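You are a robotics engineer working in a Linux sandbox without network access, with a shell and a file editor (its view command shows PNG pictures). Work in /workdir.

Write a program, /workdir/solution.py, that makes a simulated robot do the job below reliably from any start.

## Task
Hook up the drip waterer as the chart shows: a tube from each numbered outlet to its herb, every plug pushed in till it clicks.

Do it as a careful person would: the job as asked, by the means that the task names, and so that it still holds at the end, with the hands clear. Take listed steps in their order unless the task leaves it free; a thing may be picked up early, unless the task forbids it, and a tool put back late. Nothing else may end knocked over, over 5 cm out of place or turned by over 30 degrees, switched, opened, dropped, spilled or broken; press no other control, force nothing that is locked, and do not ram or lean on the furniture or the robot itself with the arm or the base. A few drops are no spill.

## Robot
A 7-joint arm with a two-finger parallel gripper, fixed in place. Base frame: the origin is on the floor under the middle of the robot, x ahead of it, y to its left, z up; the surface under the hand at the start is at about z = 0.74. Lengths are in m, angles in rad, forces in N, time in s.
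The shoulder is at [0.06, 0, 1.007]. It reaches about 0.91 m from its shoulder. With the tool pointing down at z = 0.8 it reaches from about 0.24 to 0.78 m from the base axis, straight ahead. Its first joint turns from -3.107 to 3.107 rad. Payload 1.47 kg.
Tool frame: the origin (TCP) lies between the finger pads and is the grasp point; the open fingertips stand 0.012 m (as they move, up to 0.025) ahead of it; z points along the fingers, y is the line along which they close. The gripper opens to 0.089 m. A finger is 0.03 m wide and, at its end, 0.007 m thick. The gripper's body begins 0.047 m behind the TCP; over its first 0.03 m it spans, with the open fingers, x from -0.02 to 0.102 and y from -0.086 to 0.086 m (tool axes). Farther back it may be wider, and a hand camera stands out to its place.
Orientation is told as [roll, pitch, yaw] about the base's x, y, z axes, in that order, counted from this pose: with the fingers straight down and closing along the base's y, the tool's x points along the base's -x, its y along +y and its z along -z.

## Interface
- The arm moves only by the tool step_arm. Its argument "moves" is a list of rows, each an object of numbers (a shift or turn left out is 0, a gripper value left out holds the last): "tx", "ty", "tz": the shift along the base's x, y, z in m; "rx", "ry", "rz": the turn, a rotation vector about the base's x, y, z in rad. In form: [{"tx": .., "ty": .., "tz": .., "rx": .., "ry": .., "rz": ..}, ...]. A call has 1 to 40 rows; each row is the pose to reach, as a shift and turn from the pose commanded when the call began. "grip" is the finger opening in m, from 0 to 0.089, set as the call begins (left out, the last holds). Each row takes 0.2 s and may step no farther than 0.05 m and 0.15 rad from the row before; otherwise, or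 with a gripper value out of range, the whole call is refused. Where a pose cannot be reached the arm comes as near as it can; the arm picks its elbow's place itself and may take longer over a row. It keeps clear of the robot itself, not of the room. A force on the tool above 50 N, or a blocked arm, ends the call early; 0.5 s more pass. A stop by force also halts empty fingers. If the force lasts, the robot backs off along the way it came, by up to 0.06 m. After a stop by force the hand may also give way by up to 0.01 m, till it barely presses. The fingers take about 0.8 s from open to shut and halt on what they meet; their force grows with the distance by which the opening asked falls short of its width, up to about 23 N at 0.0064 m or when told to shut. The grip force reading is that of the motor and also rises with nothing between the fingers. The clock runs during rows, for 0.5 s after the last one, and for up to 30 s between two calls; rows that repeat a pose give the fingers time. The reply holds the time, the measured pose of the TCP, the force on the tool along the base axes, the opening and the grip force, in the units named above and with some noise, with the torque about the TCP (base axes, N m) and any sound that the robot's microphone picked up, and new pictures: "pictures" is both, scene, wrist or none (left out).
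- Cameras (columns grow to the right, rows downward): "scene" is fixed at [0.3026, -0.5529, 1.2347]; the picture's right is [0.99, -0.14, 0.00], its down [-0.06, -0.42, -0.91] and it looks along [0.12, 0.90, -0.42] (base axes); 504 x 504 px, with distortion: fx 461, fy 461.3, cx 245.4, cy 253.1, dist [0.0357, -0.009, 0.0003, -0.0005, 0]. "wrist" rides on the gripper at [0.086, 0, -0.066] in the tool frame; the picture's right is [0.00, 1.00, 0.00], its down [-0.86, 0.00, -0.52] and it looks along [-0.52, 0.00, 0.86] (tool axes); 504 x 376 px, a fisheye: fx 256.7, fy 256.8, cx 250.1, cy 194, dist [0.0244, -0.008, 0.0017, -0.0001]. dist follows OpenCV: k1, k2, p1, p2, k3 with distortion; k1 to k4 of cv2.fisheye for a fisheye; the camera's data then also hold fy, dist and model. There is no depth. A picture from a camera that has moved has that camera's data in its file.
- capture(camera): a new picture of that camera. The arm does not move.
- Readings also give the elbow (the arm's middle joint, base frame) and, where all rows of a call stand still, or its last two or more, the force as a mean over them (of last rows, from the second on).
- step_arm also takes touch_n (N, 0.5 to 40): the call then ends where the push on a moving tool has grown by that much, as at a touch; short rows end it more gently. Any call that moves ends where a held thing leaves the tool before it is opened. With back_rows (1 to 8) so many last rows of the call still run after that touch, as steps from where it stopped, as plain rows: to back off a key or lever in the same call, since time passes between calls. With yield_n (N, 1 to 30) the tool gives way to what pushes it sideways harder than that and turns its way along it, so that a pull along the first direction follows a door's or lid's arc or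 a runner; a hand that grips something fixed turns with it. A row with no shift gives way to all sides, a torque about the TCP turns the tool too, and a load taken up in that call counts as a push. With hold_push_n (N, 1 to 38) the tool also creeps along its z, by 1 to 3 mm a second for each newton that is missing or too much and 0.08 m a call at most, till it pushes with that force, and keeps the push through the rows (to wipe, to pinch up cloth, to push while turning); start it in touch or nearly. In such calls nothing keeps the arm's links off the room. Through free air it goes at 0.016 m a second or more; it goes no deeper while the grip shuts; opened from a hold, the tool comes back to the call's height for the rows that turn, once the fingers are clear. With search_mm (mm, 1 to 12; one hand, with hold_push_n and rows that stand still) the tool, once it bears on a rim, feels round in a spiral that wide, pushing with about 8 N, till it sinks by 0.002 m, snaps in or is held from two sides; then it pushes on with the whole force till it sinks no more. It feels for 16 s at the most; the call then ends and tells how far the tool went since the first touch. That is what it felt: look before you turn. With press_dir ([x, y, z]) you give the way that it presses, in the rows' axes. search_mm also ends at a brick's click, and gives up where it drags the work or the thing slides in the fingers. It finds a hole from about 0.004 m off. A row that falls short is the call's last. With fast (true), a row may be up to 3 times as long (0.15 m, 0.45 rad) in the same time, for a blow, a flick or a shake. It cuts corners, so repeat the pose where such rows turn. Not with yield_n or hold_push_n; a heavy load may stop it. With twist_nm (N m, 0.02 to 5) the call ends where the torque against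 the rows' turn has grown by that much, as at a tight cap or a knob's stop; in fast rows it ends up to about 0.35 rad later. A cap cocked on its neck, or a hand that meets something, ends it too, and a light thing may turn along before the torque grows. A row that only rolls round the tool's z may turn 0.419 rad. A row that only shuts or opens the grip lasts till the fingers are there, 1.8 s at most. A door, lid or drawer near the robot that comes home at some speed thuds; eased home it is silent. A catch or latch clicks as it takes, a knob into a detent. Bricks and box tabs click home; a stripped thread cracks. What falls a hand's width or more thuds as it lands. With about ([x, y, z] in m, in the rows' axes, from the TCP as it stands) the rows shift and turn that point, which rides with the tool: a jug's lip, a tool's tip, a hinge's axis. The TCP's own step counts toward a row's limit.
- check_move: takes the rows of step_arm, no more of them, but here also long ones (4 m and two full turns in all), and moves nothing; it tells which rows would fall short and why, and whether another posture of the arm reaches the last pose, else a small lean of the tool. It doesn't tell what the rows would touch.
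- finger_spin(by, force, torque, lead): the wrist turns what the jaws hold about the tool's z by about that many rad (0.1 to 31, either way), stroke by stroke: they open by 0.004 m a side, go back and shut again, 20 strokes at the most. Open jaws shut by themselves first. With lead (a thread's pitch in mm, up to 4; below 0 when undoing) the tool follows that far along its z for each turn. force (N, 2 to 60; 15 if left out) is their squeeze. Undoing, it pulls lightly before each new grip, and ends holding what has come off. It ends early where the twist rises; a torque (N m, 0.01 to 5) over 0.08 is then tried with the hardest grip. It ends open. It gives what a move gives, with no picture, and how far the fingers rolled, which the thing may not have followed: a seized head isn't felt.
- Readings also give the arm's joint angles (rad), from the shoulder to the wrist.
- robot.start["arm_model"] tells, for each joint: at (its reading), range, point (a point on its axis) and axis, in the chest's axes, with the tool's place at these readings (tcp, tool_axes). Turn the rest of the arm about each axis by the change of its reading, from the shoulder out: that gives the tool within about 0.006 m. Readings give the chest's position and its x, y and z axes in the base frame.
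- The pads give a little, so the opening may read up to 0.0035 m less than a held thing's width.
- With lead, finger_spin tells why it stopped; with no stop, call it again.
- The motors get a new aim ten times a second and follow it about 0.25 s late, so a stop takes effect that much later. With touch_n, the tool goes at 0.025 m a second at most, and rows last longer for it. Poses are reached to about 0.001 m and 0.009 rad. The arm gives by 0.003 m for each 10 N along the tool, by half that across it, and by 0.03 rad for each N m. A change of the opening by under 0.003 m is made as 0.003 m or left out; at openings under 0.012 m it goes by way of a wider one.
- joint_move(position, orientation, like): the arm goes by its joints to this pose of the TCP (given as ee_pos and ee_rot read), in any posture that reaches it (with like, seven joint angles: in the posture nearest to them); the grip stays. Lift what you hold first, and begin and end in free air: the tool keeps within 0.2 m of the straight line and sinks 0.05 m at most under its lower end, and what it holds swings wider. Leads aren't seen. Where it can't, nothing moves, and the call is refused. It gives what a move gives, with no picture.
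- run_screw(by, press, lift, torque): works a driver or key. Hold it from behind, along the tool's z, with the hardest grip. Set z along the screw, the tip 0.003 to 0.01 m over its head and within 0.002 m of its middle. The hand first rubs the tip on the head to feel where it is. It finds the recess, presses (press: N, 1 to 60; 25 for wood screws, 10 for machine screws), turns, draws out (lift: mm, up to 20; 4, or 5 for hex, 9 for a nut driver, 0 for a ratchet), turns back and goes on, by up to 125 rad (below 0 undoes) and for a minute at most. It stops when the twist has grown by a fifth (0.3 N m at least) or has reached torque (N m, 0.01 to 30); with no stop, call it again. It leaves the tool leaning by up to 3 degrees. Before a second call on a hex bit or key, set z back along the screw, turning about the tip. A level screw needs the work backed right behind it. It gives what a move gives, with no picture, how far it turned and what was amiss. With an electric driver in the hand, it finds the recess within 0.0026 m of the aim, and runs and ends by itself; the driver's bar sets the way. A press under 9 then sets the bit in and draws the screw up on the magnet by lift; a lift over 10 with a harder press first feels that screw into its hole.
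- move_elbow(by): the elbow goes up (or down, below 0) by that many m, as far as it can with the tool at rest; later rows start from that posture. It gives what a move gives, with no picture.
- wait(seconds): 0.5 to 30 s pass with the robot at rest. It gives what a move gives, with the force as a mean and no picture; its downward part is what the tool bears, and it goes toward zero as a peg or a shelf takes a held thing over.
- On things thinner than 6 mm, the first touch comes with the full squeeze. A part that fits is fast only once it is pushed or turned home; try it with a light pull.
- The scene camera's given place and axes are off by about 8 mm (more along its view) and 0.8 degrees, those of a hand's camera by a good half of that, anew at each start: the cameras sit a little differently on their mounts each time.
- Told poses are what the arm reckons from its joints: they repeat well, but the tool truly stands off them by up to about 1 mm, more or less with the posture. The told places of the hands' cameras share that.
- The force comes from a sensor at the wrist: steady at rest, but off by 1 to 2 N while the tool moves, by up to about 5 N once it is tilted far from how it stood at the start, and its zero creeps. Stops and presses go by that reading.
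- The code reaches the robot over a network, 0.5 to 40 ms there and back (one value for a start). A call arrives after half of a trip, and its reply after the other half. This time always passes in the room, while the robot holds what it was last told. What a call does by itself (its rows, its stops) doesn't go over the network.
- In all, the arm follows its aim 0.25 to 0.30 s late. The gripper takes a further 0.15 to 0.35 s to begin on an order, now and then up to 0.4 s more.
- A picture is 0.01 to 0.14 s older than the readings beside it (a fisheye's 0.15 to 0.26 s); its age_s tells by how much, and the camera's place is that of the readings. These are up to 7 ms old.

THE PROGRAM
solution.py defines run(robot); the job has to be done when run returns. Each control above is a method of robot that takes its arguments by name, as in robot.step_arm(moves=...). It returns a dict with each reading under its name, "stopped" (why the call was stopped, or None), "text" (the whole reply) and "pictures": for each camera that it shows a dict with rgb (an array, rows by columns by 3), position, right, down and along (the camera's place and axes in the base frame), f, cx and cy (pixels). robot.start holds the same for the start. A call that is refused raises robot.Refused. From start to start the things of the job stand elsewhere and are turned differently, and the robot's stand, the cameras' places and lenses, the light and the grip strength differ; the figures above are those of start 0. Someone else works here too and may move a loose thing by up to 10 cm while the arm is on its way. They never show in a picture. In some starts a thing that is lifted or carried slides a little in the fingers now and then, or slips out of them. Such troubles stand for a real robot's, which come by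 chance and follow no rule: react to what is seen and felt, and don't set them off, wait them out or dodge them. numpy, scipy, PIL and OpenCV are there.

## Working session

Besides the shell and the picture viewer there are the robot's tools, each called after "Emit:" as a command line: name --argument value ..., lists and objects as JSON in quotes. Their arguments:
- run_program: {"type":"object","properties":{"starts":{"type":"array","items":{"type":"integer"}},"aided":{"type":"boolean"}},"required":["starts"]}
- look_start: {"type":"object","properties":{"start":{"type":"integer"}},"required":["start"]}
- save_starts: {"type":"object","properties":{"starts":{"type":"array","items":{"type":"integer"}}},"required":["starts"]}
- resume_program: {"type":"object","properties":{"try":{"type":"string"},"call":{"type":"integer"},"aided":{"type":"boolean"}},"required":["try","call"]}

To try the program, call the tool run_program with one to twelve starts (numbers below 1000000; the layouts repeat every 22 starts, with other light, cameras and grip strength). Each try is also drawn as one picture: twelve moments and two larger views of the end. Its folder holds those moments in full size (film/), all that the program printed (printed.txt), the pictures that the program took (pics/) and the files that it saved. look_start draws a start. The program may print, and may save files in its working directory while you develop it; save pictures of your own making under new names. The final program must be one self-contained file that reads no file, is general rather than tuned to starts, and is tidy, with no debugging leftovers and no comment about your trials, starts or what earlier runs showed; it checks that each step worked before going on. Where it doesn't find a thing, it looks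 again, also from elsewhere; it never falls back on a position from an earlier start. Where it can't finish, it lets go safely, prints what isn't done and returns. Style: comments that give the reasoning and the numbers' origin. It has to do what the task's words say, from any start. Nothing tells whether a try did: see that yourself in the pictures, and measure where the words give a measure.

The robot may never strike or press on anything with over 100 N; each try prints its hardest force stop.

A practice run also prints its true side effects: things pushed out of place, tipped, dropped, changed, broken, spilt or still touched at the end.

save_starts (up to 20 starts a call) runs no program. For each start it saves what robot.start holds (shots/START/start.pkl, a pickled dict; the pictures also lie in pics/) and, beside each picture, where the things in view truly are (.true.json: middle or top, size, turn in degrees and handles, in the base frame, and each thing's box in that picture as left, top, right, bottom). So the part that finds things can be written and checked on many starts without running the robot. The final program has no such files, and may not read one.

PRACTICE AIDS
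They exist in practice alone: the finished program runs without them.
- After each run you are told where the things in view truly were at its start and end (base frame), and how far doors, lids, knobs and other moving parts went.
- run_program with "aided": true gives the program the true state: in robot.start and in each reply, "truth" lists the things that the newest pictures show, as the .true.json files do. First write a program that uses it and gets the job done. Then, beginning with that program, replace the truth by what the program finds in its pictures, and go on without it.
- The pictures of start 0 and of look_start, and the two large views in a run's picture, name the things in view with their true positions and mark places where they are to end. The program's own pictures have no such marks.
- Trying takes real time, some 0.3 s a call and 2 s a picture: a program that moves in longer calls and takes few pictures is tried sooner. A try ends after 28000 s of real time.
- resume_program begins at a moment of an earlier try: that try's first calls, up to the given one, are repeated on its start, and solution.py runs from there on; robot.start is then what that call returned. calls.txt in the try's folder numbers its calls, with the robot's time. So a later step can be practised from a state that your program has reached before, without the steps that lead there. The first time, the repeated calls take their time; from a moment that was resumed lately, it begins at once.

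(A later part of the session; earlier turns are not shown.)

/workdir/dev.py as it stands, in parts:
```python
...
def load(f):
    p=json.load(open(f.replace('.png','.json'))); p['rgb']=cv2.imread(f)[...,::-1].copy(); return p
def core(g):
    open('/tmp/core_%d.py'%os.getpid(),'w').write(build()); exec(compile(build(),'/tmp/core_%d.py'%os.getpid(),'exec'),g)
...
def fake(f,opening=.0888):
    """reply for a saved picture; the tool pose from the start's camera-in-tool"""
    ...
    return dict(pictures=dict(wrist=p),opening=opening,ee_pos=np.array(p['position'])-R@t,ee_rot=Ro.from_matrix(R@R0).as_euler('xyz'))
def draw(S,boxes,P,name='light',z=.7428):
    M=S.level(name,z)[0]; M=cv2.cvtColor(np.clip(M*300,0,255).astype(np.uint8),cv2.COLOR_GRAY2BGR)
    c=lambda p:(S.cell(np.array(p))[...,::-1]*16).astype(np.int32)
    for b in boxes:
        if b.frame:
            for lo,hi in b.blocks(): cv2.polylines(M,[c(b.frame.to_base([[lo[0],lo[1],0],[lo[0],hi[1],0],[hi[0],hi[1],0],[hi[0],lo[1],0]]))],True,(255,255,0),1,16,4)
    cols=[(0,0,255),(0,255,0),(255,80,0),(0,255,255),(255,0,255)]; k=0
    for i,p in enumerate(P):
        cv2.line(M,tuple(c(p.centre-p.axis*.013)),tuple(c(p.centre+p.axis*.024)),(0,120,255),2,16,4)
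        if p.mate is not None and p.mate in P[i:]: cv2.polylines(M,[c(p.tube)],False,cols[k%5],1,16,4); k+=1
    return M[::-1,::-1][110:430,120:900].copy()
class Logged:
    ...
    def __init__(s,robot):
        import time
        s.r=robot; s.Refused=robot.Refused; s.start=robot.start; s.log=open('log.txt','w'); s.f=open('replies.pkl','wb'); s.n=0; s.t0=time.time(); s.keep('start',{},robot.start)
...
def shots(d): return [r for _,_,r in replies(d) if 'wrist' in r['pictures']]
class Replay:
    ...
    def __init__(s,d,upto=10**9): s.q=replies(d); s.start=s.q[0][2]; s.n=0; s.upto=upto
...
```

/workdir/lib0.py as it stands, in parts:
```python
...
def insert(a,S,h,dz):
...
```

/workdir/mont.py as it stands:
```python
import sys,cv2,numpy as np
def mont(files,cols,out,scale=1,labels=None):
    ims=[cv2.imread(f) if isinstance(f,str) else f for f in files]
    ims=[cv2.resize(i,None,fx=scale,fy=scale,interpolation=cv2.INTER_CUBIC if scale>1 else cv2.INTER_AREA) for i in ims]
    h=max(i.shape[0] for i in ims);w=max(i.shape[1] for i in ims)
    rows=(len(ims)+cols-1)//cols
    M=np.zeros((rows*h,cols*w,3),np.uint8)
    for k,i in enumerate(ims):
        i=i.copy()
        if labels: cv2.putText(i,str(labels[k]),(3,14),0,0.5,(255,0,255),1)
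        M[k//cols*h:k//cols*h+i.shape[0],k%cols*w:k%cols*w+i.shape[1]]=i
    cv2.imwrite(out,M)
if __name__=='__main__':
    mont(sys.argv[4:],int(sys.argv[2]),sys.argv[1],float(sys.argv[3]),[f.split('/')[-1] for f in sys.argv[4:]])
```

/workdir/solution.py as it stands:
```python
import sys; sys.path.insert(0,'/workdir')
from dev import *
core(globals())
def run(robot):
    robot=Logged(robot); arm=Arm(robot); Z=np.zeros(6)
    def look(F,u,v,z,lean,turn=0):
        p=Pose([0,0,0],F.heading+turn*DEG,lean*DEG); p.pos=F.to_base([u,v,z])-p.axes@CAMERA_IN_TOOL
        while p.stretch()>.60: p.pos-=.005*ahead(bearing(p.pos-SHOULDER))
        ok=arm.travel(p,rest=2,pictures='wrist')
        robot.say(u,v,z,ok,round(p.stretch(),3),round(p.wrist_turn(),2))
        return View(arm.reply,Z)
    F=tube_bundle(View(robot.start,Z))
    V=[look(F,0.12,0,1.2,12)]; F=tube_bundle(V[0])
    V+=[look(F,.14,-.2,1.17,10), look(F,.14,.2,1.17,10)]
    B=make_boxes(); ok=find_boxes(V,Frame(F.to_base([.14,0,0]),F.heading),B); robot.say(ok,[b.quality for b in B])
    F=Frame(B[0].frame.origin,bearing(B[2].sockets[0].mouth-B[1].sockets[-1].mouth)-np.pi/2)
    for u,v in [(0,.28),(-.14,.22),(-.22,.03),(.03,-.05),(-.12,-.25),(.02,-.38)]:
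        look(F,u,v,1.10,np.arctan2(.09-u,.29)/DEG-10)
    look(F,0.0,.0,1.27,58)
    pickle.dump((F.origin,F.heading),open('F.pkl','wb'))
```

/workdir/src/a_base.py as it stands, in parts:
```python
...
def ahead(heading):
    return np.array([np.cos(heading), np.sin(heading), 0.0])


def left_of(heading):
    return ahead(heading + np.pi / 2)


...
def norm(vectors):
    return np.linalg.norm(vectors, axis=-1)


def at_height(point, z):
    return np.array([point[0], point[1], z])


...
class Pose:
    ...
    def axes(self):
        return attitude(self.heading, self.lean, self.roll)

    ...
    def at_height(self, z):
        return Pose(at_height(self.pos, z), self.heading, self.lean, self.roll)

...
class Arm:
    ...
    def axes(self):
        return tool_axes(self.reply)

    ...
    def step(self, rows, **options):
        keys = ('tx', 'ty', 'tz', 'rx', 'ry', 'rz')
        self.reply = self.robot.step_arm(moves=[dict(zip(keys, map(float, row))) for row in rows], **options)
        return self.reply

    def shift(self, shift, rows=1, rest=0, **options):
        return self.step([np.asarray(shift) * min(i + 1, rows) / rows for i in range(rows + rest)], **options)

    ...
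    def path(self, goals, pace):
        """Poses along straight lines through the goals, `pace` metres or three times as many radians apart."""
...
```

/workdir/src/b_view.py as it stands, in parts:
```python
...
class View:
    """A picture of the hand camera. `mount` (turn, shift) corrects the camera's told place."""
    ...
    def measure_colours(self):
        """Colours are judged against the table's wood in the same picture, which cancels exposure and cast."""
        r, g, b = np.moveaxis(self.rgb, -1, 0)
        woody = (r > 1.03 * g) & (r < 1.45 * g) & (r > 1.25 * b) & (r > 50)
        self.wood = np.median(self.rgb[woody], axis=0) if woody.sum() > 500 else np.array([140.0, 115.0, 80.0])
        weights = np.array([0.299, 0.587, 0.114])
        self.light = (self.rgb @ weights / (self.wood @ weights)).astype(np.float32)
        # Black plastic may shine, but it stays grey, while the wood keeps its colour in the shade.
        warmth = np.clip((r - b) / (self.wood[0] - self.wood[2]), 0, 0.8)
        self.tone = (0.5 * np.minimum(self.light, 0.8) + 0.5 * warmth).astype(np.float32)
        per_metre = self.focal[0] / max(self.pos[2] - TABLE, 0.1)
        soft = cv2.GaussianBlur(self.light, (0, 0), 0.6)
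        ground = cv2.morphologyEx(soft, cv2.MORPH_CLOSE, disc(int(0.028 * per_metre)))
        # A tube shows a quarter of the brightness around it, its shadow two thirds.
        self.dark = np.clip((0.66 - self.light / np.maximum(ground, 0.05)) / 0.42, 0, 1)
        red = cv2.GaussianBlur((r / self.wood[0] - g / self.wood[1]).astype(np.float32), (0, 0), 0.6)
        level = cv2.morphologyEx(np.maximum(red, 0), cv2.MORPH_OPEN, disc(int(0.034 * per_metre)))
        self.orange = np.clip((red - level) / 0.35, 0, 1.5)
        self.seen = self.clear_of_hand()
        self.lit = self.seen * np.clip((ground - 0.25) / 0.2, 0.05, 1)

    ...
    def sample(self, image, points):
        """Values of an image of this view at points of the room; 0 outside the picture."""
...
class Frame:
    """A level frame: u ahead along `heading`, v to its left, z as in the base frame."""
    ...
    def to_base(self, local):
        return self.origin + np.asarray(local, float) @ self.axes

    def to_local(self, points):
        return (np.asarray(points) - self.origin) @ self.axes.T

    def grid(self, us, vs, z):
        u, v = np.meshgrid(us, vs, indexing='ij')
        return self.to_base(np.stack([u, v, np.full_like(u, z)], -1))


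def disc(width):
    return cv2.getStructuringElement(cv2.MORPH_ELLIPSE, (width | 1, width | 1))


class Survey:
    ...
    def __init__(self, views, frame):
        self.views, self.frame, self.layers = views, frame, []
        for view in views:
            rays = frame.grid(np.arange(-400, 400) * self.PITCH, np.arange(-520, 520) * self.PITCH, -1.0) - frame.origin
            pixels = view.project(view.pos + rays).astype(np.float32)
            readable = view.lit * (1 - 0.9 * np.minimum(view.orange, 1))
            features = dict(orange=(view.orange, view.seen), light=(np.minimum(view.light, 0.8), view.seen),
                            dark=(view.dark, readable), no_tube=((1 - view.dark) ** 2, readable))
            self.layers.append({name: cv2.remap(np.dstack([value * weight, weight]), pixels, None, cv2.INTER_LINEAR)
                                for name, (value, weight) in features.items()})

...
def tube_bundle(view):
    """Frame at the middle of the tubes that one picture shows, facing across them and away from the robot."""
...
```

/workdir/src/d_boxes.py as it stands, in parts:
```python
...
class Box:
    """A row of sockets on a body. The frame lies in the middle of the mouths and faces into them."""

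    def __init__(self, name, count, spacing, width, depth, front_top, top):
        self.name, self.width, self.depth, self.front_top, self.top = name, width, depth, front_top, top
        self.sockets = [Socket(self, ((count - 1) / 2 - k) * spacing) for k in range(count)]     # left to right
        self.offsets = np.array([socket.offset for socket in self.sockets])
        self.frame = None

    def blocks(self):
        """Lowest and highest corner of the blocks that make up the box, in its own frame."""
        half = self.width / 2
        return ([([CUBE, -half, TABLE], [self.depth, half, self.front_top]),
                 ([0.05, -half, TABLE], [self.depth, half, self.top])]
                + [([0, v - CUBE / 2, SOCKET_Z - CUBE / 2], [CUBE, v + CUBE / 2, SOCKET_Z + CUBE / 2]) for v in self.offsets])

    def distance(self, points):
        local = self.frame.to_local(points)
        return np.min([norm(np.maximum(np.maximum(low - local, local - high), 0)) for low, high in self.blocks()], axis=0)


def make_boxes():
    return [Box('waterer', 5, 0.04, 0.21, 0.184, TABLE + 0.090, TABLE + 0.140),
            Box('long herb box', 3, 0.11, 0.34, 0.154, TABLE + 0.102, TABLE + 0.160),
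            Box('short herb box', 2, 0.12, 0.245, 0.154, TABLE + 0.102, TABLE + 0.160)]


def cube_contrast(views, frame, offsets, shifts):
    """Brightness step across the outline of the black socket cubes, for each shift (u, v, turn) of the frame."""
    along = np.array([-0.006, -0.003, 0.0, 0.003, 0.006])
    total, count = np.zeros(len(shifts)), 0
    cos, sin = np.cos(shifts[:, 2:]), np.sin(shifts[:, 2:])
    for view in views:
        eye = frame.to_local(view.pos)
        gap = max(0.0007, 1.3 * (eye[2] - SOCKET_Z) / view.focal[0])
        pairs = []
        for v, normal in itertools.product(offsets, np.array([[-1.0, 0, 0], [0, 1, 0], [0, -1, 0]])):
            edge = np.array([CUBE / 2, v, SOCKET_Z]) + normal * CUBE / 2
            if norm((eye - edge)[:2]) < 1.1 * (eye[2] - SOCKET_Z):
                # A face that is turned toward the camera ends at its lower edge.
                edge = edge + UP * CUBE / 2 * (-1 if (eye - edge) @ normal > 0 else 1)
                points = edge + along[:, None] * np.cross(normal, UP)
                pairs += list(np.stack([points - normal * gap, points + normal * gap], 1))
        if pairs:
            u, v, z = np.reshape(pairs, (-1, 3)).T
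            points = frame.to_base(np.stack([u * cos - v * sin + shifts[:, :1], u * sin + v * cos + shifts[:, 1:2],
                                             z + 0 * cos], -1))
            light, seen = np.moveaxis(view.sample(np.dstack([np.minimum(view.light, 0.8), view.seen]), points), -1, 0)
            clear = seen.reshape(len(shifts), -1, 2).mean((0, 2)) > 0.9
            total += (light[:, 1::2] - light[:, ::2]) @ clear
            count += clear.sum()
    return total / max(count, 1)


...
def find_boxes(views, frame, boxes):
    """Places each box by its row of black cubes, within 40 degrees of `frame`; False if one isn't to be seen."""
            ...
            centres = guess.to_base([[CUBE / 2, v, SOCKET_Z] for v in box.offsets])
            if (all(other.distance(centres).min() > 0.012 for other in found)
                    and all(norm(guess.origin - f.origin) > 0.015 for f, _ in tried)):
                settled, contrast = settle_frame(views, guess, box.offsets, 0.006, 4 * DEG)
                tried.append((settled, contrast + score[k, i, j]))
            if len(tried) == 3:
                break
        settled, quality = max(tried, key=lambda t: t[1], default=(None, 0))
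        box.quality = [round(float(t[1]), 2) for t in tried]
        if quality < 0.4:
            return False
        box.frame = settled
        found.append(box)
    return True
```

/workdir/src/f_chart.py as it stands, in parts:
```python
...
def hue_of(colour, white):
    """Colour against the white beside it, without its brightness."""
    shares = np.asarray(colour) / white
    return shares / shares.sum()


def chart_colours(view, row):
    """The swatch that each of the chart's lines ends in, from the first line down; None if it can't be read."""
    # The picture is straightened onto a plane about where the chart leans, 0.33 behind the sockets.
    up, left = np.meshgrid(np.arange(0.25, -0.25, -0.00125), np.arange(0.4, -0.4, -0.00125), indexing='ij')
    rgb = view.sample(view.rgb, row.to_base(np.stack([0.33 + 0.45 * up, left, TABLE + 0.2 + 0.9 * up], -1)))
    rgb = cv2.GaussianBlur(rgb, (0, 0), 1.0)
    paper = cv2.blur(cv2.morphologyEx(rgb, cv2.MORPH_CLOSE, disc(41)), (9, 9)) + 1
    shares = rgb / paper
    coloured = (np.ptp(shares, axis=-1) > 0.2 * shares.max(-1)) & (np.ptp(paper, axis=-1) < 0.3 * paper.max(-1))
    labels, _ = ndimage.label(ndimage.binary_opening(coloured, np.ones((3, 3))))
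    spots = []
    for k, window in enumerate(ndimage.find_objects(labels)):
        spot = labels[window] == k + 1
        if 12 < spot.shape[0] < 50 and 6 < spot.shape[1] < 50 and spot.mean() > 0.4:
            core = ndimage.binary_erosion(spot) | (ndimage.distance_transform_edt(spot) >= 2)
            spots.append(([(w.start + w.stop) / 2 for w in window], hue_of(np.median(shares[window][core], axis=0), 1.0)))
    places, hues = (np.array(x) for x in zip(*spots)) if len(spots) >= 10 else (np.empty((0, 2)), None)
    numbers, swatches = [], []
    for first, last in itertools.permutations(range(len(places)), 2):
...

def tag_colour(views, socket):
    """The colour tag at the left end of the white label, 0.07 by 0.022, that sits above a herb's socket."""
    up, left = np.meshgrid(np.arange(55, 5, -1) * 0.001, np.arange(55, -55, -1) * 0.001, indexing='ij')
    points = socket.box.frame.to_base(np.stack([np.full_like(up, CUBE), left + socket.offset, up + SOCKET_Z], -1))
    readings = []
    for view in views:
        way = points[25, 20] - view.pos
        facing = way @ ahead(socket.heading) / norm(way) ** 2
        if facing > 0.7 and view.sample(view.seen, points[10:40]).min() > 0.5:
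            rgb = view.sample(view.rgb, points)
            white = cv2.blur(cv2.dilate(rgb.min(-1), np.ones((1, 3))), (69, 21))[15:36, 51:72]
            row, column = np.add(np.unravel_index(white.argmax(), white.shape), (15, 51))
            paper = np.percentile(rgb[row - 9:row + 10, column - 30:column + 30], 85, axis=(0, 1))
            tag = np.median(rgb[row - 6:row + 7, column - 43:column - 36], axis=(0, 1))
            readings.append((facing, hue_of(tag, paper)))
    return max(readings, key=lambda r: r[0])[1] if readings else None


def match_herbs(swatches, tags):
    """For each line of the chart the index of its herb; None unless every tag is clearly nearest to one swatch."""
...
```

```bash
cd /workdir; cat > t9.py <<'E'
from dev import *
core(globals())
d='runs/013_start28'
fs=sorted(glob.glob(d+'/pics/*wrist.png')); V=[View(fake(f),np.zeros(6)) for f in fs[1:2]+fs[-1:]]; F=tube_bundle(V[0]); row=Frame(F.to_base([.14,0,0]),F.heading); view=V[1]
up, left = np.meshgrid(np.arange(0.25, -0.25, -0.00125), np.arange(0.4, -0.4, -0.00125), indexing='ij')
rgb = view.sample(view.rgb, row.to_base(np.stack([0.33 + 0.45 * up, left, TABLE + 0.2 + 0.9 * up], -1)))
rgb = cv2.GaussianBlur(rgb, (0, 0), 1.0)
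paper = cv2.blur(cv2.morphologyEx(rgb, cv2.MORPH_CLOSE, disc(41)), (9, 9)) + 1
shares = rgb / paper
coloured = (np.ptp(shares, axis=-1) > 0.2 * shares.max(-1)) & (np.ptp(paper, axis=-1) < 0.3 * paper.max(-1))
mont([rgb[...,::-1].astype(np.uint8),np.dstack([coloured*255]*3).astype(np.uint8)],2,'v/a.png')
E
python t9.py
```

```text
(no output)
```

View /workdir/v/a.png

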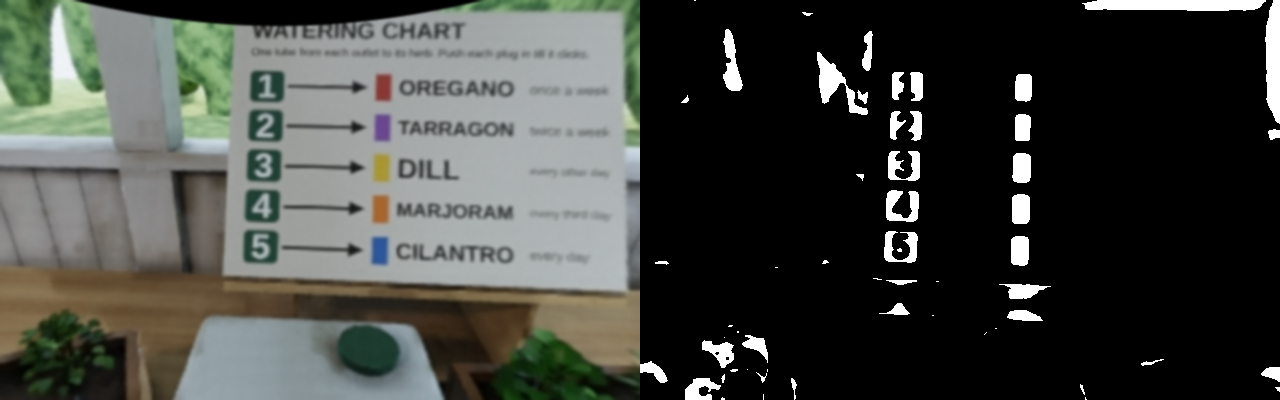

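```bash
cd /workdir; python - <<'E'
s=open('src/f_chart.py').read()
a=s.index("    spots = []"); b=s.index("def tag_colour")
s=s[:a]+'''    places, hues = [], []
    for k, window in enumerate(ndimage.find_objects(labels)):
        spot = labels[window] == k + 1
        if 14 < spot.shape[0] < 50 and 7 < spot.shape[1] < spot.shape[0] and spot.mean() > 0.6:
            places.append(np.array([(w.start + w.stop) / 2 for w in window]))
            hues.append(hue_of(np.median(shares[window][ndimage.binary_erosion(spot)], axis=0), 1.0))
    # The lines are numbered 1 to 5 from the top: an evenly spaced column of five upright, unlike swatches.
    for first, last in itertools.permutations(places, 2):
        way = (last - first) / 4
        if 20 < way[0] < 70 and abs(way[1]) < 0.4 * way[0]:
            gaps = norm(first + np.arange(5)[:, None, None] * way - np.array(places))
            column = np.array(hues)[gaps.argmin(1)]
            if gaps.min(1).max() < 0.22 * way[0] and np.ptp(column, axis=0).max() > 0.15:
                return column
    return None


'''+s[b:]
open('src/f_chart.py','w').write(s)
E
cat > t9.py <<'E'
from dev import *
core(globals())
for d in sorted(glob.glob('runs/016_start*')):
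    R=shots(d); V=[View(r,np.zeros(6)) for r in R]; F=Frame(*pickle.load(open(d+'/F.pkl','rb')))
    B=make_boxes(); ok=find_boxes(V[4:10],F,B)
    sw=chart_colours(V[10],F); tags=[tag_colour(V[4:10],k) for b in B[:0:-1] for k in b.sockets]
    print(d[-2:],match_herbs(sw,tags),end='; ')
for d in sorted(glob.glob('runs/01[34]_start*')):
    fs=sorted(glob.glob(d+'/pics/*wrist.png')); V=[View(fake(f),np.zeros(6)) for f in fs[1:2]+fs[-1:]]; F=tube_bundle(V[0]); F=Frame(F.to_base([.14,0,0]),F.heading)
    sw=chart_colours(V[1],F); print(d[-2:],match_herbs(sw,tags)==(1,3,0,4,2),end='; ')
E
python t9.py; ls runs/011_start0/pics runs/012_start0/pics | head -70; cat runs/011_start0/solution.py | head -70
```

```text
22 (1, 3, 0, 4, 2); 25 (1, 3, 0, 4, 2); 31 (1, 3, 0, 4, 2); 36 (1, 3, 0, 4, 2); 37 (1, 3, 0, 4, 2); 38 (1, 3, 0, 4, 2); 39 (1, 3, 0, 4, 2); 41 (1, 3, 0, 4, 2); 22 True; 23 True; 24 True; 25 True; 26 True; 27 True; 28 True; 29 True; 30 True; 31 True; 32 True; 33 True; 34 True; 35 True; 36 True; 37 True; 38 True; 39 True; 40 True; 41 True; 42 True; 43 True; runs/011_start0/pics:
000_scene.json
000_scene.png
000_wrist.json
000_wrist.png
003_wrist.json
003_wrist.png
005_wrist.json
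005_wrist.png
008_wrist.json
008_wrist.png
010_scene.json
010_scene.png
010_wrist.json
010_wrist.png
012_wrist.json
012_wrist.png
013_wrist.json
013_wrist.png
015_scene.json
015_scene.png
015_wrist.json
015_wrist.png
053_wrist.json
053_wrist.png
054_scene.json
054_scene.png
054_wrist.json
054_wrist.png
055_scene.json
055_scene.png
055_wrist.json
055_wrist.png

runs/012_start0/pics:
016_scene.json
016_scene.png
016_wrist.json
016_wrist.png
019_wrist.json
019_wrist.png
020_wrist.json
020_wrist.png
022_wrist.json
022_wrist.png
023_wrist.json
023_wrist.png
024_wrist.json
024_wrist.png
import sys; sys.path.insert(0,'/workdir')
from lib0 import *
L=20
def pick2(a,c,h):
    c=np.array(c); sh=c+hd(h)*0.0115
    p=sh-hd(h)*0.0245; p[2]=0.90
    R=ori(h,L,False)
    a.go(p+[0,0,.05],R,grip=0.024)
    p[2]=0.83; a.go(p,R,still=2,pictures='wrist')
    p[2]=0.776; a.go(p,R,still=2,pictures='wrist')
    a.rel([0,0,-.015],n=10,touch_n=3,tag='touch')
    a.rel([0,0,0.0008],tag='up')
    a.rel([0,0,0.0],tag='close',grip=0.0,still=5,pictures='wrist')
    dz=a.r['ee_pos'][2]-0.7475
    a.rel([0,0,.12],n=4,pictures='both')
    return dz
def ins2(a,S,h,dz):
    S=np.array(S); u=hd(h); p=S-u*(0.0245+0.012+0.004)+[0,0,dz+.0005]
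    R=ori(h,L,False)
    a.go(p-u*.08+[0,0,.06],R)
    a.go(p-u*.08+[0,0,.0],ori(h,L+15,False),still=3,pictures='wrist')
    a.go(p-u*.08+[0,0,.0],R,still=3,pictures='wrist')
    a.go(p,R,still=3,pictures='both'); a.v=False
    F0=np.array(a.r['mean force']); F=F0*0
    for i in range(30):
        lat=F-u*(F@u)
        r=a.rel(u*.001+lat*0.0002,still=2); F=np.array(r['mean force'])-F0
        d=np.array(r['ee_pos'])-S
        if abs(F@u)>1.5 or r.get('heard'): print(i,'%.4f %.4f %.4f'%(d@u+.0245,d@hd(h+90),d[2]-dz),np.round([F@u,F@hd(h+90),F[2]],1),r.get('heard'))
        if r.get('heard') or F@u<-22: break
    a.v=True
    a.rel(-u*.004,still=2,tag='pull')
    a.rel([0,0,0],grip=0.022,still=4,tag='open',pictures='wrist')
    a.rel(np.array([0,0,.09]),n=3,pictures='both')
def run(robot):
    a=A(robot); a.v=False
    a.go([.35,.4,1.05],ori(-90,0))
    dz=pick2(a,[.357,.517,.7475],93)
    ins2(a,[0.4652,0.5555,.8017],4,dz)
    a.go([.36,.3,1.05],ori(0,0,False),still=2,pictures='both')
    print([(t['centre'],t['yaw']) for t in a.r['truth'] if t['name']=='tube plug'])
```

```bash
cd /workdir; P=runs/011_start0/pics; python mont.py v/a.png 3 1.0 $P/003_wrist.png $P/008_wrist.png $P/010_wrist.png $P/012_wrist.png $P/013_wrist.png $P/015_wrist.png; python - <<'E'
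import cv2,numpy as np
from mont import mont
ims=[cv2.imread(f'/workdir/runs/011_start0/pics/{k}_wrist.png')[170:340,170:330] for k in('008','010','013','015')]
ims=[np.clip((i/255.)**.55*300,0,255).astype(np.uint8) for i in ims]
mont(ims,4,'/workdir/v/b.png',2.35)
a=cv2.imread('v/a.png');b=cv2.imread('v/b.png'); b=np.pad(b,((0,0),(0,a.shape[1]-b.shape[1]),(0,0))); cv2.imwrite('v/a.png',np.vstack([a,b]))
E
cat runs/011_start0/printed.txt | cut -c1-160 | head -50
```

```text
8 -0.0074 -0.0004 0.0004 [-1.6  0.2  0. ] None
9 -0.0070 -0.0005 0.0006 [-2.8 -0.   0.2] None
10 -0.0063 -0.0004 0.0006 [-3.8 -0.4  0.5] None
11 -0.0061 -0.0004 0.0006 [-4.4 -0.8  0.7] None
12 -0.0056 -0.0002 0.0007 [-5.2 -1.1  0.7] None
13 -0.0054 -0.0002 0.0007 [-5.9 -1.5  1. ] None
14 -0.0038 -0.0002 0.0005 [-5.7 -1.   0.7] None
15 -0.0034 -0.0002 0.0005 [-7.  -1.4  1.2] None
16 -0.0033 -0.0002 0.0005 [-7.  -1.1  0.2] None
17 -0.0032 -0.0002 0.0004 [-8.1 -1.3  0.5] None
18 -0.0028 -0.0001 0.0004 [-9.2 -1.6  0.8] None
19 -0.0027 -0.0003 0.0004 [-9.9 -0.6  0.7] None
20 -0.0021 -0.0001 -0.0003 [-11.2  -2.    0.6] None
21 -0.0021 -0.0002 -0.0003 [-10.8  -0.8  -0.1] None
22 -0.0019 -0.0003 -0.0003 [-11.9  -1.    0.2] None
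23 -0.0015 -0.0004 -0.0001 [-13.3  -1.4   0.7] None
24 0.0011 -0.0014 -0.0005 [-11.7  -1.3   0.1] None
25 0.0011 -0.0014 -0.0005 [-12.3  -1.4   0.6] None
26 0.0012 -0.0014 -0.0004 [-13.8  -1.9   1.1] None
27 0.0037 -0.0020 -0.0008 [-11.9  -1.3   0.4] None
28 0.0038 -0.0021 -0.0008 [-12.   -0.7  -0.4] None
29 0.0054 -0.0024 -0.0006 [-12.3  -2.1   0. ] None
pull 58.1 [0.4462, 0.5516, 0.8232] [-0.003, 0.337, -3.068] F [-6.5, 0.8, -2.3] M [0.05, 0.13, 0.06] 0.0147 23.2 [1.3, 0.75, -0.35, 1.52, -0.06, 0.72, 1.02] None
open 60.9 [0.4462, 0.5516, 0.8232] [-0.003, 0.335, -3.067] F [-0.7, -0.4, 0.2] M [0.04, -0.08, 0.01] 0.0216 0.0 [1.3, 0.75, -0.35, 1.52, -0.06, 0.72, 1.02] None
 62.3 [0.4507, 0.55, 0.9161] [-0.002, 0.344, -3.075] F [-0.4, 0.0, 0.2] M [0.0, -0.04, -0.01] 0.0216 0.0 [1.3, 0.63, -0.37, 1.43, -0.08, 0.91, 1.0] None []
 64.6 [0.3598, 0.2995, 1.0498] [0.0, 0.007, 3.14] F [0.4, -0.5, -0.6] M [0.06, 0.06, 0.01] 0.0216 0.0 [1.22, -0.21, -0.39, 2.01, -0.08, 1.32, 0.86] None ['mean 
[([0.245, 0.529, 0.748], 8.0), ([0.302, -0.064, 0.748], -176.0), ([0.279, 0.732, 0.748], 2.0), ([0.238, 0.138, 0.748], -180.0), ([0.343, 0.662, 0.747], -3.0), (
```

View /workdir/v/a.png

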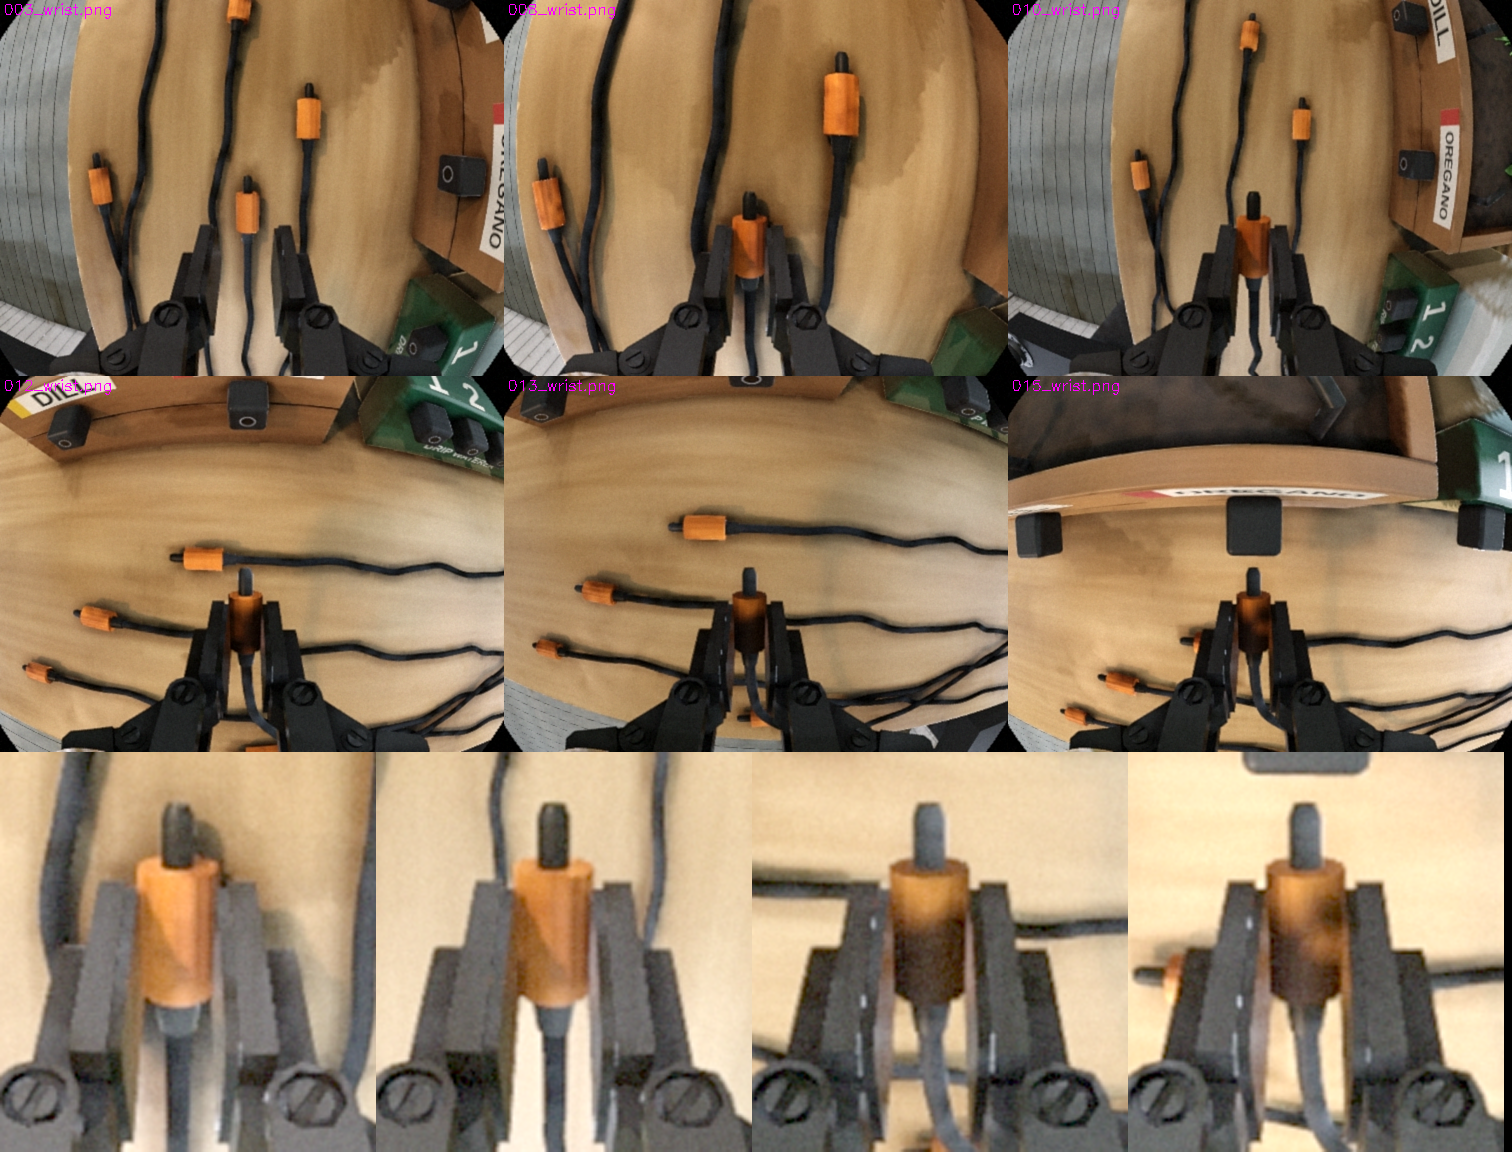

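```bash
cd /workdir; sed -n 1,16p runs/011_start0/calls.txt | cut -c1-150; cat > solution.py <<'E'
import sys; sys.path.insert(0,'/workdir')
from dev import *
core(globals())
def run(robot):
    arm=Arm(robot); F=Frame([0.4652,0.5555,0],4*DEG); u=ahead(F.heading)
    arm.shift([0,0,0],rest=2); F0=arm.force; z0=arm.pos[2]
    def rep(t):
        p=F.to_local(arm.pos); print(t,'%.4f %.4f %.4f'%(p[0]+.0245,p[1],p[2]-z0),np.round(F.axes@(arm.force-F0),1),arm.reply.get('heard'),arm.reply['stopped'])
    rep('start')
    arm.shift(u*.014,rows=5,rest=2); rep('in')
    for i in range(8):
        arm.shift([0,0,-.001],rest=2); rep('down')
        if (arm.force-F0)[2]>9: break
    for i in range(16):
        f=arm.force-F0
        arm.shift(u*.0015+UP*np.clip((f[2]-10)*.0003,-.001,.001),rest=2); rep('push')
        if arm.reply.get('heard'): break
    arm.shift(-u*.002,rest=2,pictures='both'); rep('end')
E
```

```text
1 3.2 s step_arm
2 4.7 s step_arm
3 6.3 s step_arm
4 7.6 s step_arm
5 9.7 s step_arm
6 10.7 s step_arm
7 12.8 s step_arm
8 14.4 s step_arm
9 17.6 s step_arm
10 19.1 s step_arm
11 20.7 s step_arm
12 22.2 s step_arm
13 23.4 s step_arm
14 24.6 s step_arm
15 25.7 s step_arm
16 26.9 s step_arm
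```

Emit:
resume_program --try "011_start0" --call 12

```text
start 0: the program ran to its end; ended at 54 s after 27 calls; force stops 0; side effects: drip tube a is still touched; picture: runs/017_start0/film.png
truly, at the start (base frame, m): drip tube middle [0.283, 0.233, 0.743]; tube plug middle [0.245, 0.529, 0.747], turned 9.0 degrees; tube plug middle [0.302, -0.064, 0.747], turned -176.0 degrees; drip tube middle [0.259, 0.435, 0.745]; tube plug middle [0.278, 0.731, 0.747], turned 3.0 degrees; tube plug middle [0.237, 0.138, 0.747], turned -180.0 degrees; drip tube middle [0.327, 0.364, 0.743]; tube plug middle [0.343, 0.662, 0.747], turned -3.0 degrees; tube plug middle [0.312, 0.066, 0.747], turned 177.0 degrees; drip tube middle [0.374, 0.219, 0.743]; tube plug middle [0.357, 0.517, 0.747], turned 3.0 degrees; tube plug middle [0.391, -0.079, 0.747], turned -176.0 degrees; drip tube middle [0.405, 0.284, 0.743]; tube plug middle [0.394, 0.582, 0.747], turned 2.0 degrees; tube plug middle [0.415, -0.015, 0.747], turned -177.0 degrees; drip waterer middle [0.578, 0.358, 0.816], turned -86.0 degrees
truly, at the end (base frame, m): drip tube middle [0.283, 0.233, 0.743]; tube plug middle [0.245, 0.529, 0.748], turned 8.0 degrees; tube plug middle [0.302, -0.064, 0.748], turned -176.0 degrees; drip tube middle [0.259, 0.435, 0.745]; tube plug middle [0.279, 0.732, 0.748], turned 2.0 degrees; tube plug middle [0.238, 0.138, 0.748], turned -180.0 degrees; drip tube middle [0.327, 0.364, 0.743]; tube plug middle [0.343, 0.662, 0.747], turned -3.0 degrees; tube plug middle [0.312, 0.066, 0.747], turned 177.0 degrees; drip tube middle [0.344, 0.344, 0.749]; tube plug middle [0.464, 0.558, 0.792], turned 30.0 degrees; tube plug middle [0.374, 0.06, 0.748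], turned 19.0 degrees; drip tube middle [0.405, 0.284, 0.743]; tube plug middle [0.394, 0.582, 0.747], turned 2.0 degrees; tube plug middle [0.415, -0.015, 0.747], turned -177.0 degrees; short herb box middle [0.552, 0.629, 0.826], turned -85.0 degrees
start -0.0156 0.0002 0.0000 [0. 0. 0.] None None
in -0.0051 0.0002 -0.0006 [-5.3 -2.9  0.7] None None
down -0.0051 0.0001 -0.0008 [-4.9 -2.4  1.2] None None
down -0.0048 0.0004 -0.0021 [-5.1 -3.1  1.5] None None
down -0.0048 0.0003 -0.0021 [-4.7 -2.1  1.4] None None
down -0.0048 0.0003 -0.0022 [-5.2 -2.6  2.6] None None
down -0.0047 0.0004 -0.0027 [-5.5 -2.8  3.4] None None
down -0.0047 0.0004 -0.0038 [-5.9 -3.1  4.4] None None
down -0.0047 0.0005 -0.0042 [-6.5 -3.7  5.2] None None
down -0.0047 0.0005 -0.0043 [-6.7 -4.   5.7] None None
push -0.0045 0.0007 -0.0049 [-8.4 -4.8  6.8] None None
push -0.0043 0.0006 -0.0061 [-12.3  -7.8   9. ] None None
push -0.0042 0.0006 -0.0065 [-14.1  -8.6   9.5] None None
push -0.0041 0.0005 -0.0066 [-15.2  -8.7   8.9] None None
push -0.0038 0.0004 -0.0070 [-16.9  -9.6  10.1] None None
push -0.0020 0.0011 -0.0081 [-17.1  -9.2   7.9] None None
push -0.0016 0.0010 -0.0083 [-17.9  -9.3   8.3] None None
push 0.0002 0.0011 -0.0091 [-18.2  -9.    8.6] None None
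push 0.0012 0.0015 -0.0095 [-18.   -8.6   8.1] None None
push 0.0066 0.0019 -0.0114 [-12.1  -4.9   5.7] None None
push 0.0072 0.0018 -0.0115 [-12.5  -5.9   6.4] None None
push 0.0093 0.0023 -0.0122 [-10.8  -4.5   5.9] None None
push 0.0093 0.0023 -0.0123 [-12.9  -5.2   7.2] None None
push 0.0124 0.0024 -0.0133 [-11.6  -4.8   6.5] None None
push 0.0125 0.0024 -0.0134 [-13.7  -6.    8.3] None None
push 0.0147 0.0026 -0.0140 [-13.1  -5.    7.5] None None
end 0.0147 0.0026 -0.0141 [-10.8  -4.9   7.6] None None
```

```bash
cd /workdir; ls runs/017_start0/pics; python - <<'E'
import cv2,numpy as np,glob
from mont import mont
fs=sorted(glob.glob('runs/017_start0/pics/*wrist.png'))
ims=[cv2.imread(f)[100:340,130:370] for f in ['runs/011_start0/pics/015_wrist.png','runs/011_start0/pics/053_wrist.png',fs[-1]]]
ims=[np.clip((i/255.)**.6*300,0,255).astype(np.uint8) for i in ims]
mont(ims,3,'v/a.png',2)
E
```

```text
017_scene.json
017_scene.png
017_wrist.json
017_wrist.png
049_scene.json
049_scene.png
049_wrist.json
049_wrist.png
```

View /workdir/v/a.png

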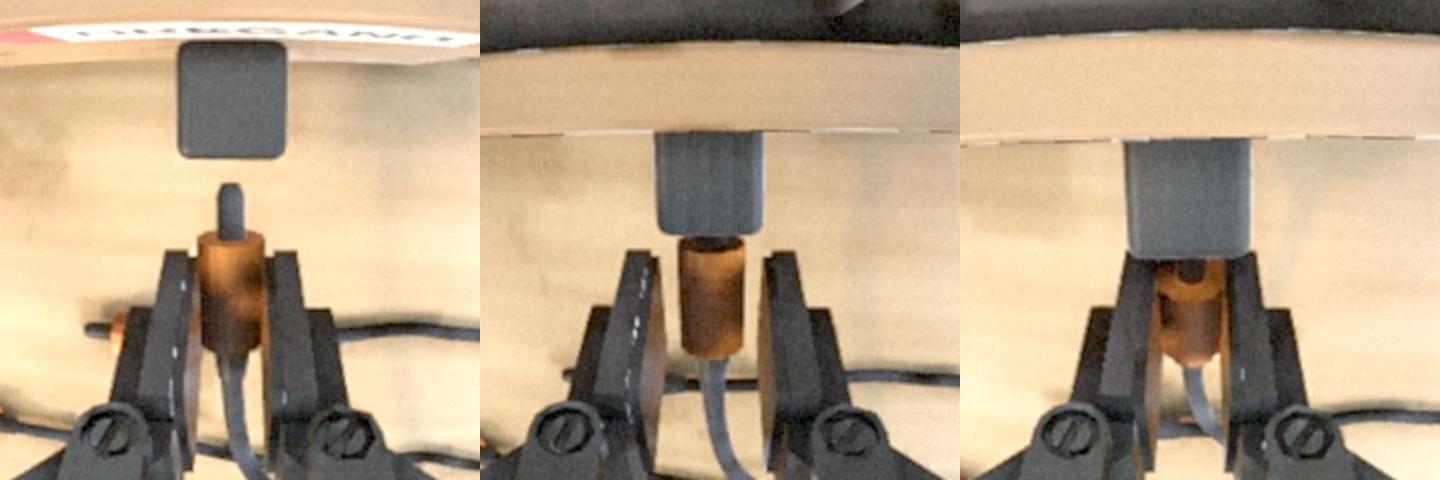

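```bash
cd /workdir; cat > solution.py <<'E'
import sys; sys.path.insert(0,'/workdir')
from dev import *
core(globals())
def run(robot):
    arm=Arm(robot); F=Frame([0.4652,0.5555,0],4*DEG); u=ahead(F.heading); w=left_of(F.heading)
    arm.shift([0,0,0],rest=2); F0=arm.force; z0=arm.pos[2]; P0=arm.pos; A0=arm.axes
    tip=(u*(.0245+.005)-UP*.0216)@A0
    def rep(t):
        p=F.to_local(arm.pos); print(t,'%.4f %.4f %.4f'%(p[0]+.0245,p[1],p[2]-z0),np.round(F.axes@(arm.force-F0),1),np.round(F.axes@arm.reply['moment'],2),arm.reply.get('heard'),arm.reply['stopped'])
    def push(to):
        for i in range(20):
            f=arm.force-F0
            if -f@u>to or arm.reply.get('heard'): break
            arm.shift(u*np.clip((to+1+f@u)*.0005,.0005,.003)+(f-u*(f@u))*.00015,rest=2); rep('push')
    rep('start')
    arm.shift(u*.009,rows=3,rest=2); rep('in')
    push(10)
    for name,ax,a in (('roll',u,.12),('roll',u,.25),('yaw',UP,.06),('pitch',w,.06)):
        for k in range(2):
            n=2 if a>.13 else 1
            seq=list(range(1,n+1))+list(range(n-1,-n-1,-1))+list(range(-n+1,1))
            arm.step([np.r_[0,0,0,ax*a*t/n] for t in seq*2+[0,0]],about=(arm.axes@tip).tolist()); rep(name)
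            if arm.reply.get('heard'): return
            push(10)
        arm.shift([0,0,0],rest=2,pictures='wrist')
E
```

```text
(no output)
```

Emit:
resume_program --try "011_start0" --call 12

```text
start 0: the program ran to its end; ended at 44 s after 13 calls; force stops 0; side effects: herb box short is still touched; drip tube a is still touched; picture: runs/018_start0/film.png
truly, at the start (base frame, m): drip tube middle [0.283, 0.233, 0.743]; tube plug middle [0.245, 0.529, 0.747], turned 9.0 degrees; tube plug middle [0.302, -0.064, 0.747], turned -176.0 degrees; drip tube middle [0.259, 0.435, 0.745]; tube plug middle [0.278, 0.731, 0.747], turned 3.0 degrees; tube plug middle [0.237, 0.138, 0.747], turned -180.0 degrees; drip tube middle [0.327, 0.364, 0.743]; tube plug middle [0.343, 0.662, 0.747], turned -3.0 degrees; tube plug middle [0.312, 0.066, 0.747], turned 177.0 degrees; drip tube middle [0.374, 0.219, 0.743]; tube plug middle [0.357, 0.517, 0.747], turned 3.0 degrees; tube plug middle [0.391, -0.079, 0.747], turned -176.0 degrees; drip tube middle [0.405, 0.284, 0.743]; tube plug middle [0.394, 0.582, 0.747], turned 2.0 degrees; tube plug middle [0.415, -0.015, 0.747], turned -177.0 degrees; drip waterer middle [0.578, 0.358, 0.816], turned -86.0 degrees
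truly, at the end (base frame, m): drip tube middle [0.283, 0.233, 0.743]; tube plug middle [0.245, 0.529, 0.748], turned 8.0 degrees; tube plug middle [0.302, -0.064, 0.748], turned -176.0 degrees; drip tube middle [0.259, 0.435, 0.745]; tube plug middle [0.279, 0.732, 0.748], turned 2.0 degrees; tube plug middle [0.238, 0.138, 0.748], turned -180.0 degrees; drip tube middle [0.327, 0.364, 0.743]; tube plug middle [0.343, 0.662, 0.747], turned -3.0 degrees; tube plug middle [0.312, 0.066, 0.748], turned 177.0 degrees; drip tube middle [0.339, 0.34, 0.757]; tube plug middle [0.455, 0.555, 0.801], turned 84.0 degrees; tube plug middle [0.375, 0.056, 0.748], turned -161.0 degrees; drip tube middle [0.405, 0.284, 0.743]; tube plug middle [0.394, 0.582, 0.747], turned 2.0 degrees; tube plug middle [0.415, -0.015, 0.747], turned -177.0 degrees; short herb box middle [0.54, 0.624, 0.826], turned -86.0 degrees
start -0.0156 0.0002 0.0000 [0. 0. 0.] [-0.03 -0.06  0.  ] None None
in -0.0071 -0.0001 0.0004 [-0.5 -0.7  0.3] [ 0.06 -0.02  0.05] None None
push -0.0059 -0.0001 0.0001 [-3.4 -2.   0.8] [ 0.    0.04 -0.01] None None
push -0.0038 0.0001 -0.0006 [-4.5 -2.   0.6] [0.04 0.06 0.01] None None
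push -0.0031 0.0001 -0.0006 [-7.3 -2.1  1.2] [ 0.01  0.12 -0.04] None None
push -0.0026 0.0001 -0.0008 [-8.8 -2.7  1.4] [-0.    0.14 -0.04] None None
push -0.0025 0.0002 -0.0006 [-10.1  -2.8   1.1] [ 0.    0.18 -0.05] None None
roll -0.0005 0.0003 -0.0004 [-6.7 -0.7 -0.6] [0.08 0.1  0.04] None None
push -0.0004 0.0004 -0.0003 [-10.8  -3.    1.3] [ 0.02  0.13 -0.03] None None
roll 0.0011 0.0003 -0.0005 [-8.2 -1.9  0.3] [0.03 0.2  0.  ] None None
push 0.0011 0.0004 -0.0005 [-10.8  -3.5   2.4] [-0.01  0.21 -0.06] None None
roll 0.0045 -0.0001 -0.0005 [-5.1  0.3 -0.6] [0.03 0.03 0.03] snap None
```

```bash
cd /workdir; python - <<'E'
s=open('src/b_view.py').read()
s=s.replace("""        warmth = np.clip((r - b) / (self.wood[0] - self.wood[2]), 0, 0.8)
        self.tone = (0.5 * np.minimum(self.light, 0.8) + 0.5 * warmth).astype(np.float32)
""","""        self.warmth = np.clip((r - b) / (self.wood[0] - self.wood[2]), 0, 0.8).astype(np.float32)
        self.tone = (np.minimum(self.light, 0.8) + self.warmth) / 2
""")
s=s.replace("light=(np.minimum(view.light, 0.8), view.seen),","warmth=(view.warmth, view.seen),")
open('src/b_view.py','w').write(s)
s=open('src/d_boxes.py').read()
a=s.index("    def blocks"); b=s.index("def cube_contrast")
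s=s[:a]+'''    def blocks(self):
        """Lowest and highest corner of the blocks that make up the box, in its own frame."""
        half, floor = self.width / 2, SOCKET_Z - CUBE / 2
        return ([([CUBE, -half, TABLE], [self.depth, half, self.front_top]),
                 ([self.front_depth, -half, TABLE], [self.depth, half, self.top])]
                + [([-0.045 * s.plugged, s.offset - CUBE / 2, floor], [CUBE, s.offset + CUBE / 2, floor + CUBE])
                   for s in self.sockets])

    def distance(self, points, from_above=False):
        """To the box and the plugs in it; `from_above` counts the room under an overhang as taken."""
        local, gaps = self.frame.to_local(points), []
        for low, high in self.blocks():
            low = at_height(low, TABLE - 1) if from_above else low
            gaps.append(norm(np.maximum(np.maximum(low - local, local - high), 0)))
        return np.min(gaps, axis=0)


def make_boxes():
    return [Box('waterer', 5, 0.04, 0.21, 0.184, (0.05, 0.090), 0.140),
            Box('long herb box', 3, 0.11, 0.34, 0.154, (0.07, 0.102), 0.165),
            Box('short herb box', 2, 0.12, 0.245, 0.154, (0.07, 0.102), 0.165)]


'''+s[b:]
s=s.replace('''    def __init__(self, name, count, spacing, width, depth, front_top, top):
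        self.name, self.width, self.depth, self.front_top, self.top = name, width, depth, front_top, top
''','''    def __init__(self, name, count, spacing, width, depth, front, height):
        self.name, self.width, self.depth, self.top = name, width, depth, TABLE + height
        self.front_depth, self.front_top = front[0], TABLE + front[1]       # the low part before the tank or plants
''')
s=s.replace("np.dstack([np.minimum(view.light, 0.8), view.seen])","np.dstack([view.tone, view.seen])")
s=s.replace("        box.quality = [round(float(t[1]), 2) for t in tried]\n","        box.quality = [round(float(t[1]), 2) for t in tried]  #dbg\n")
open('src/d_boxes.py','w').write(s)
E
sed -i "s/def draw(S,boxes,P,name='light',z=.7428):/def draw(S,boxes,P,name='no_tube',z=.7428):/; s/M\*300/M*200/" dev.py
cat > t9.py <<'E'
from dev import *
core(globals())
import json
out=[]
F=Frame([0.4652,0.5555,0],4*DEG)
m=np.load('cal0.npy'); print(m)
for f in ['runs/011_start0/pics/015_wrist.png','runs/011_start0/pics/012_wrist.png','runs/011_start0/pics/053_wrist.png','runs/018_start0/pics/'+sorted(os.listdir('runs/018_start0/pics'))[-1]]:
    try: r=fake(f,.0147)
    except Exception as e: print(e); continue
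    v=View(r,pickle.load(open('runs/013_start22/mount.pkl','rb'))*0+m[:6])
    us=np.arange(.03,-.05,-.0002); vs=np.arange(.025,-.025,-.0002)
    im=v.sample(v.rgb,F.grid(us,vs,SOCKET_Z+CUBE/2))[...,::-1]; im=np.clip((im/255.)**.6*300,0,255).astype(np.uint8).copy()
    cv2.rectangle(im,(75,50),(175,150),(0,0,255),1); out.append(im)
mont(out,4,'v/a.png',1.5)
E
python t9.py
```

```text
[ 0.00129921  0.00185108 -0.00419779  0.00195478  0.00190187  0.00574729
  0.47946037  0.43194673  0.80169379  0.48211588  0.39214672  0.80159863
  0.4845245   0.3522874   0.8016377   0.4870298   0.31244995  0.80157193
  0.48927172  0.27263696  0.80174346  0.46519593  0.55554533  0.80155962
  0.45671446  0.67516213  0.80186384  0.47717107  0.15140731  0.80162255
  0.46352083  0.04253466  0.80201187  0.44940422 -0.06557492  0.80297346
  0.24423673  0.52809168  0.74677076  0.302      -0.064       0.747
  0.27792418  0.72988257  0.75152399  0.23727227  0.14174859  0.74700804
  0.34142261  0.66136078  0.74932993  0.31476493  0.06849656  0.75142712
  0.35586426  0.5154022   0.74830839  0.39353792 -0.07810408  0.74667266
  0.39275611  0.58156749  0.74709982  0.41485551 -0.01141138  0.76257617]
[Errno 2] No such file or directory: 'runs/018_start0/pics/000_wrist.json'
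```

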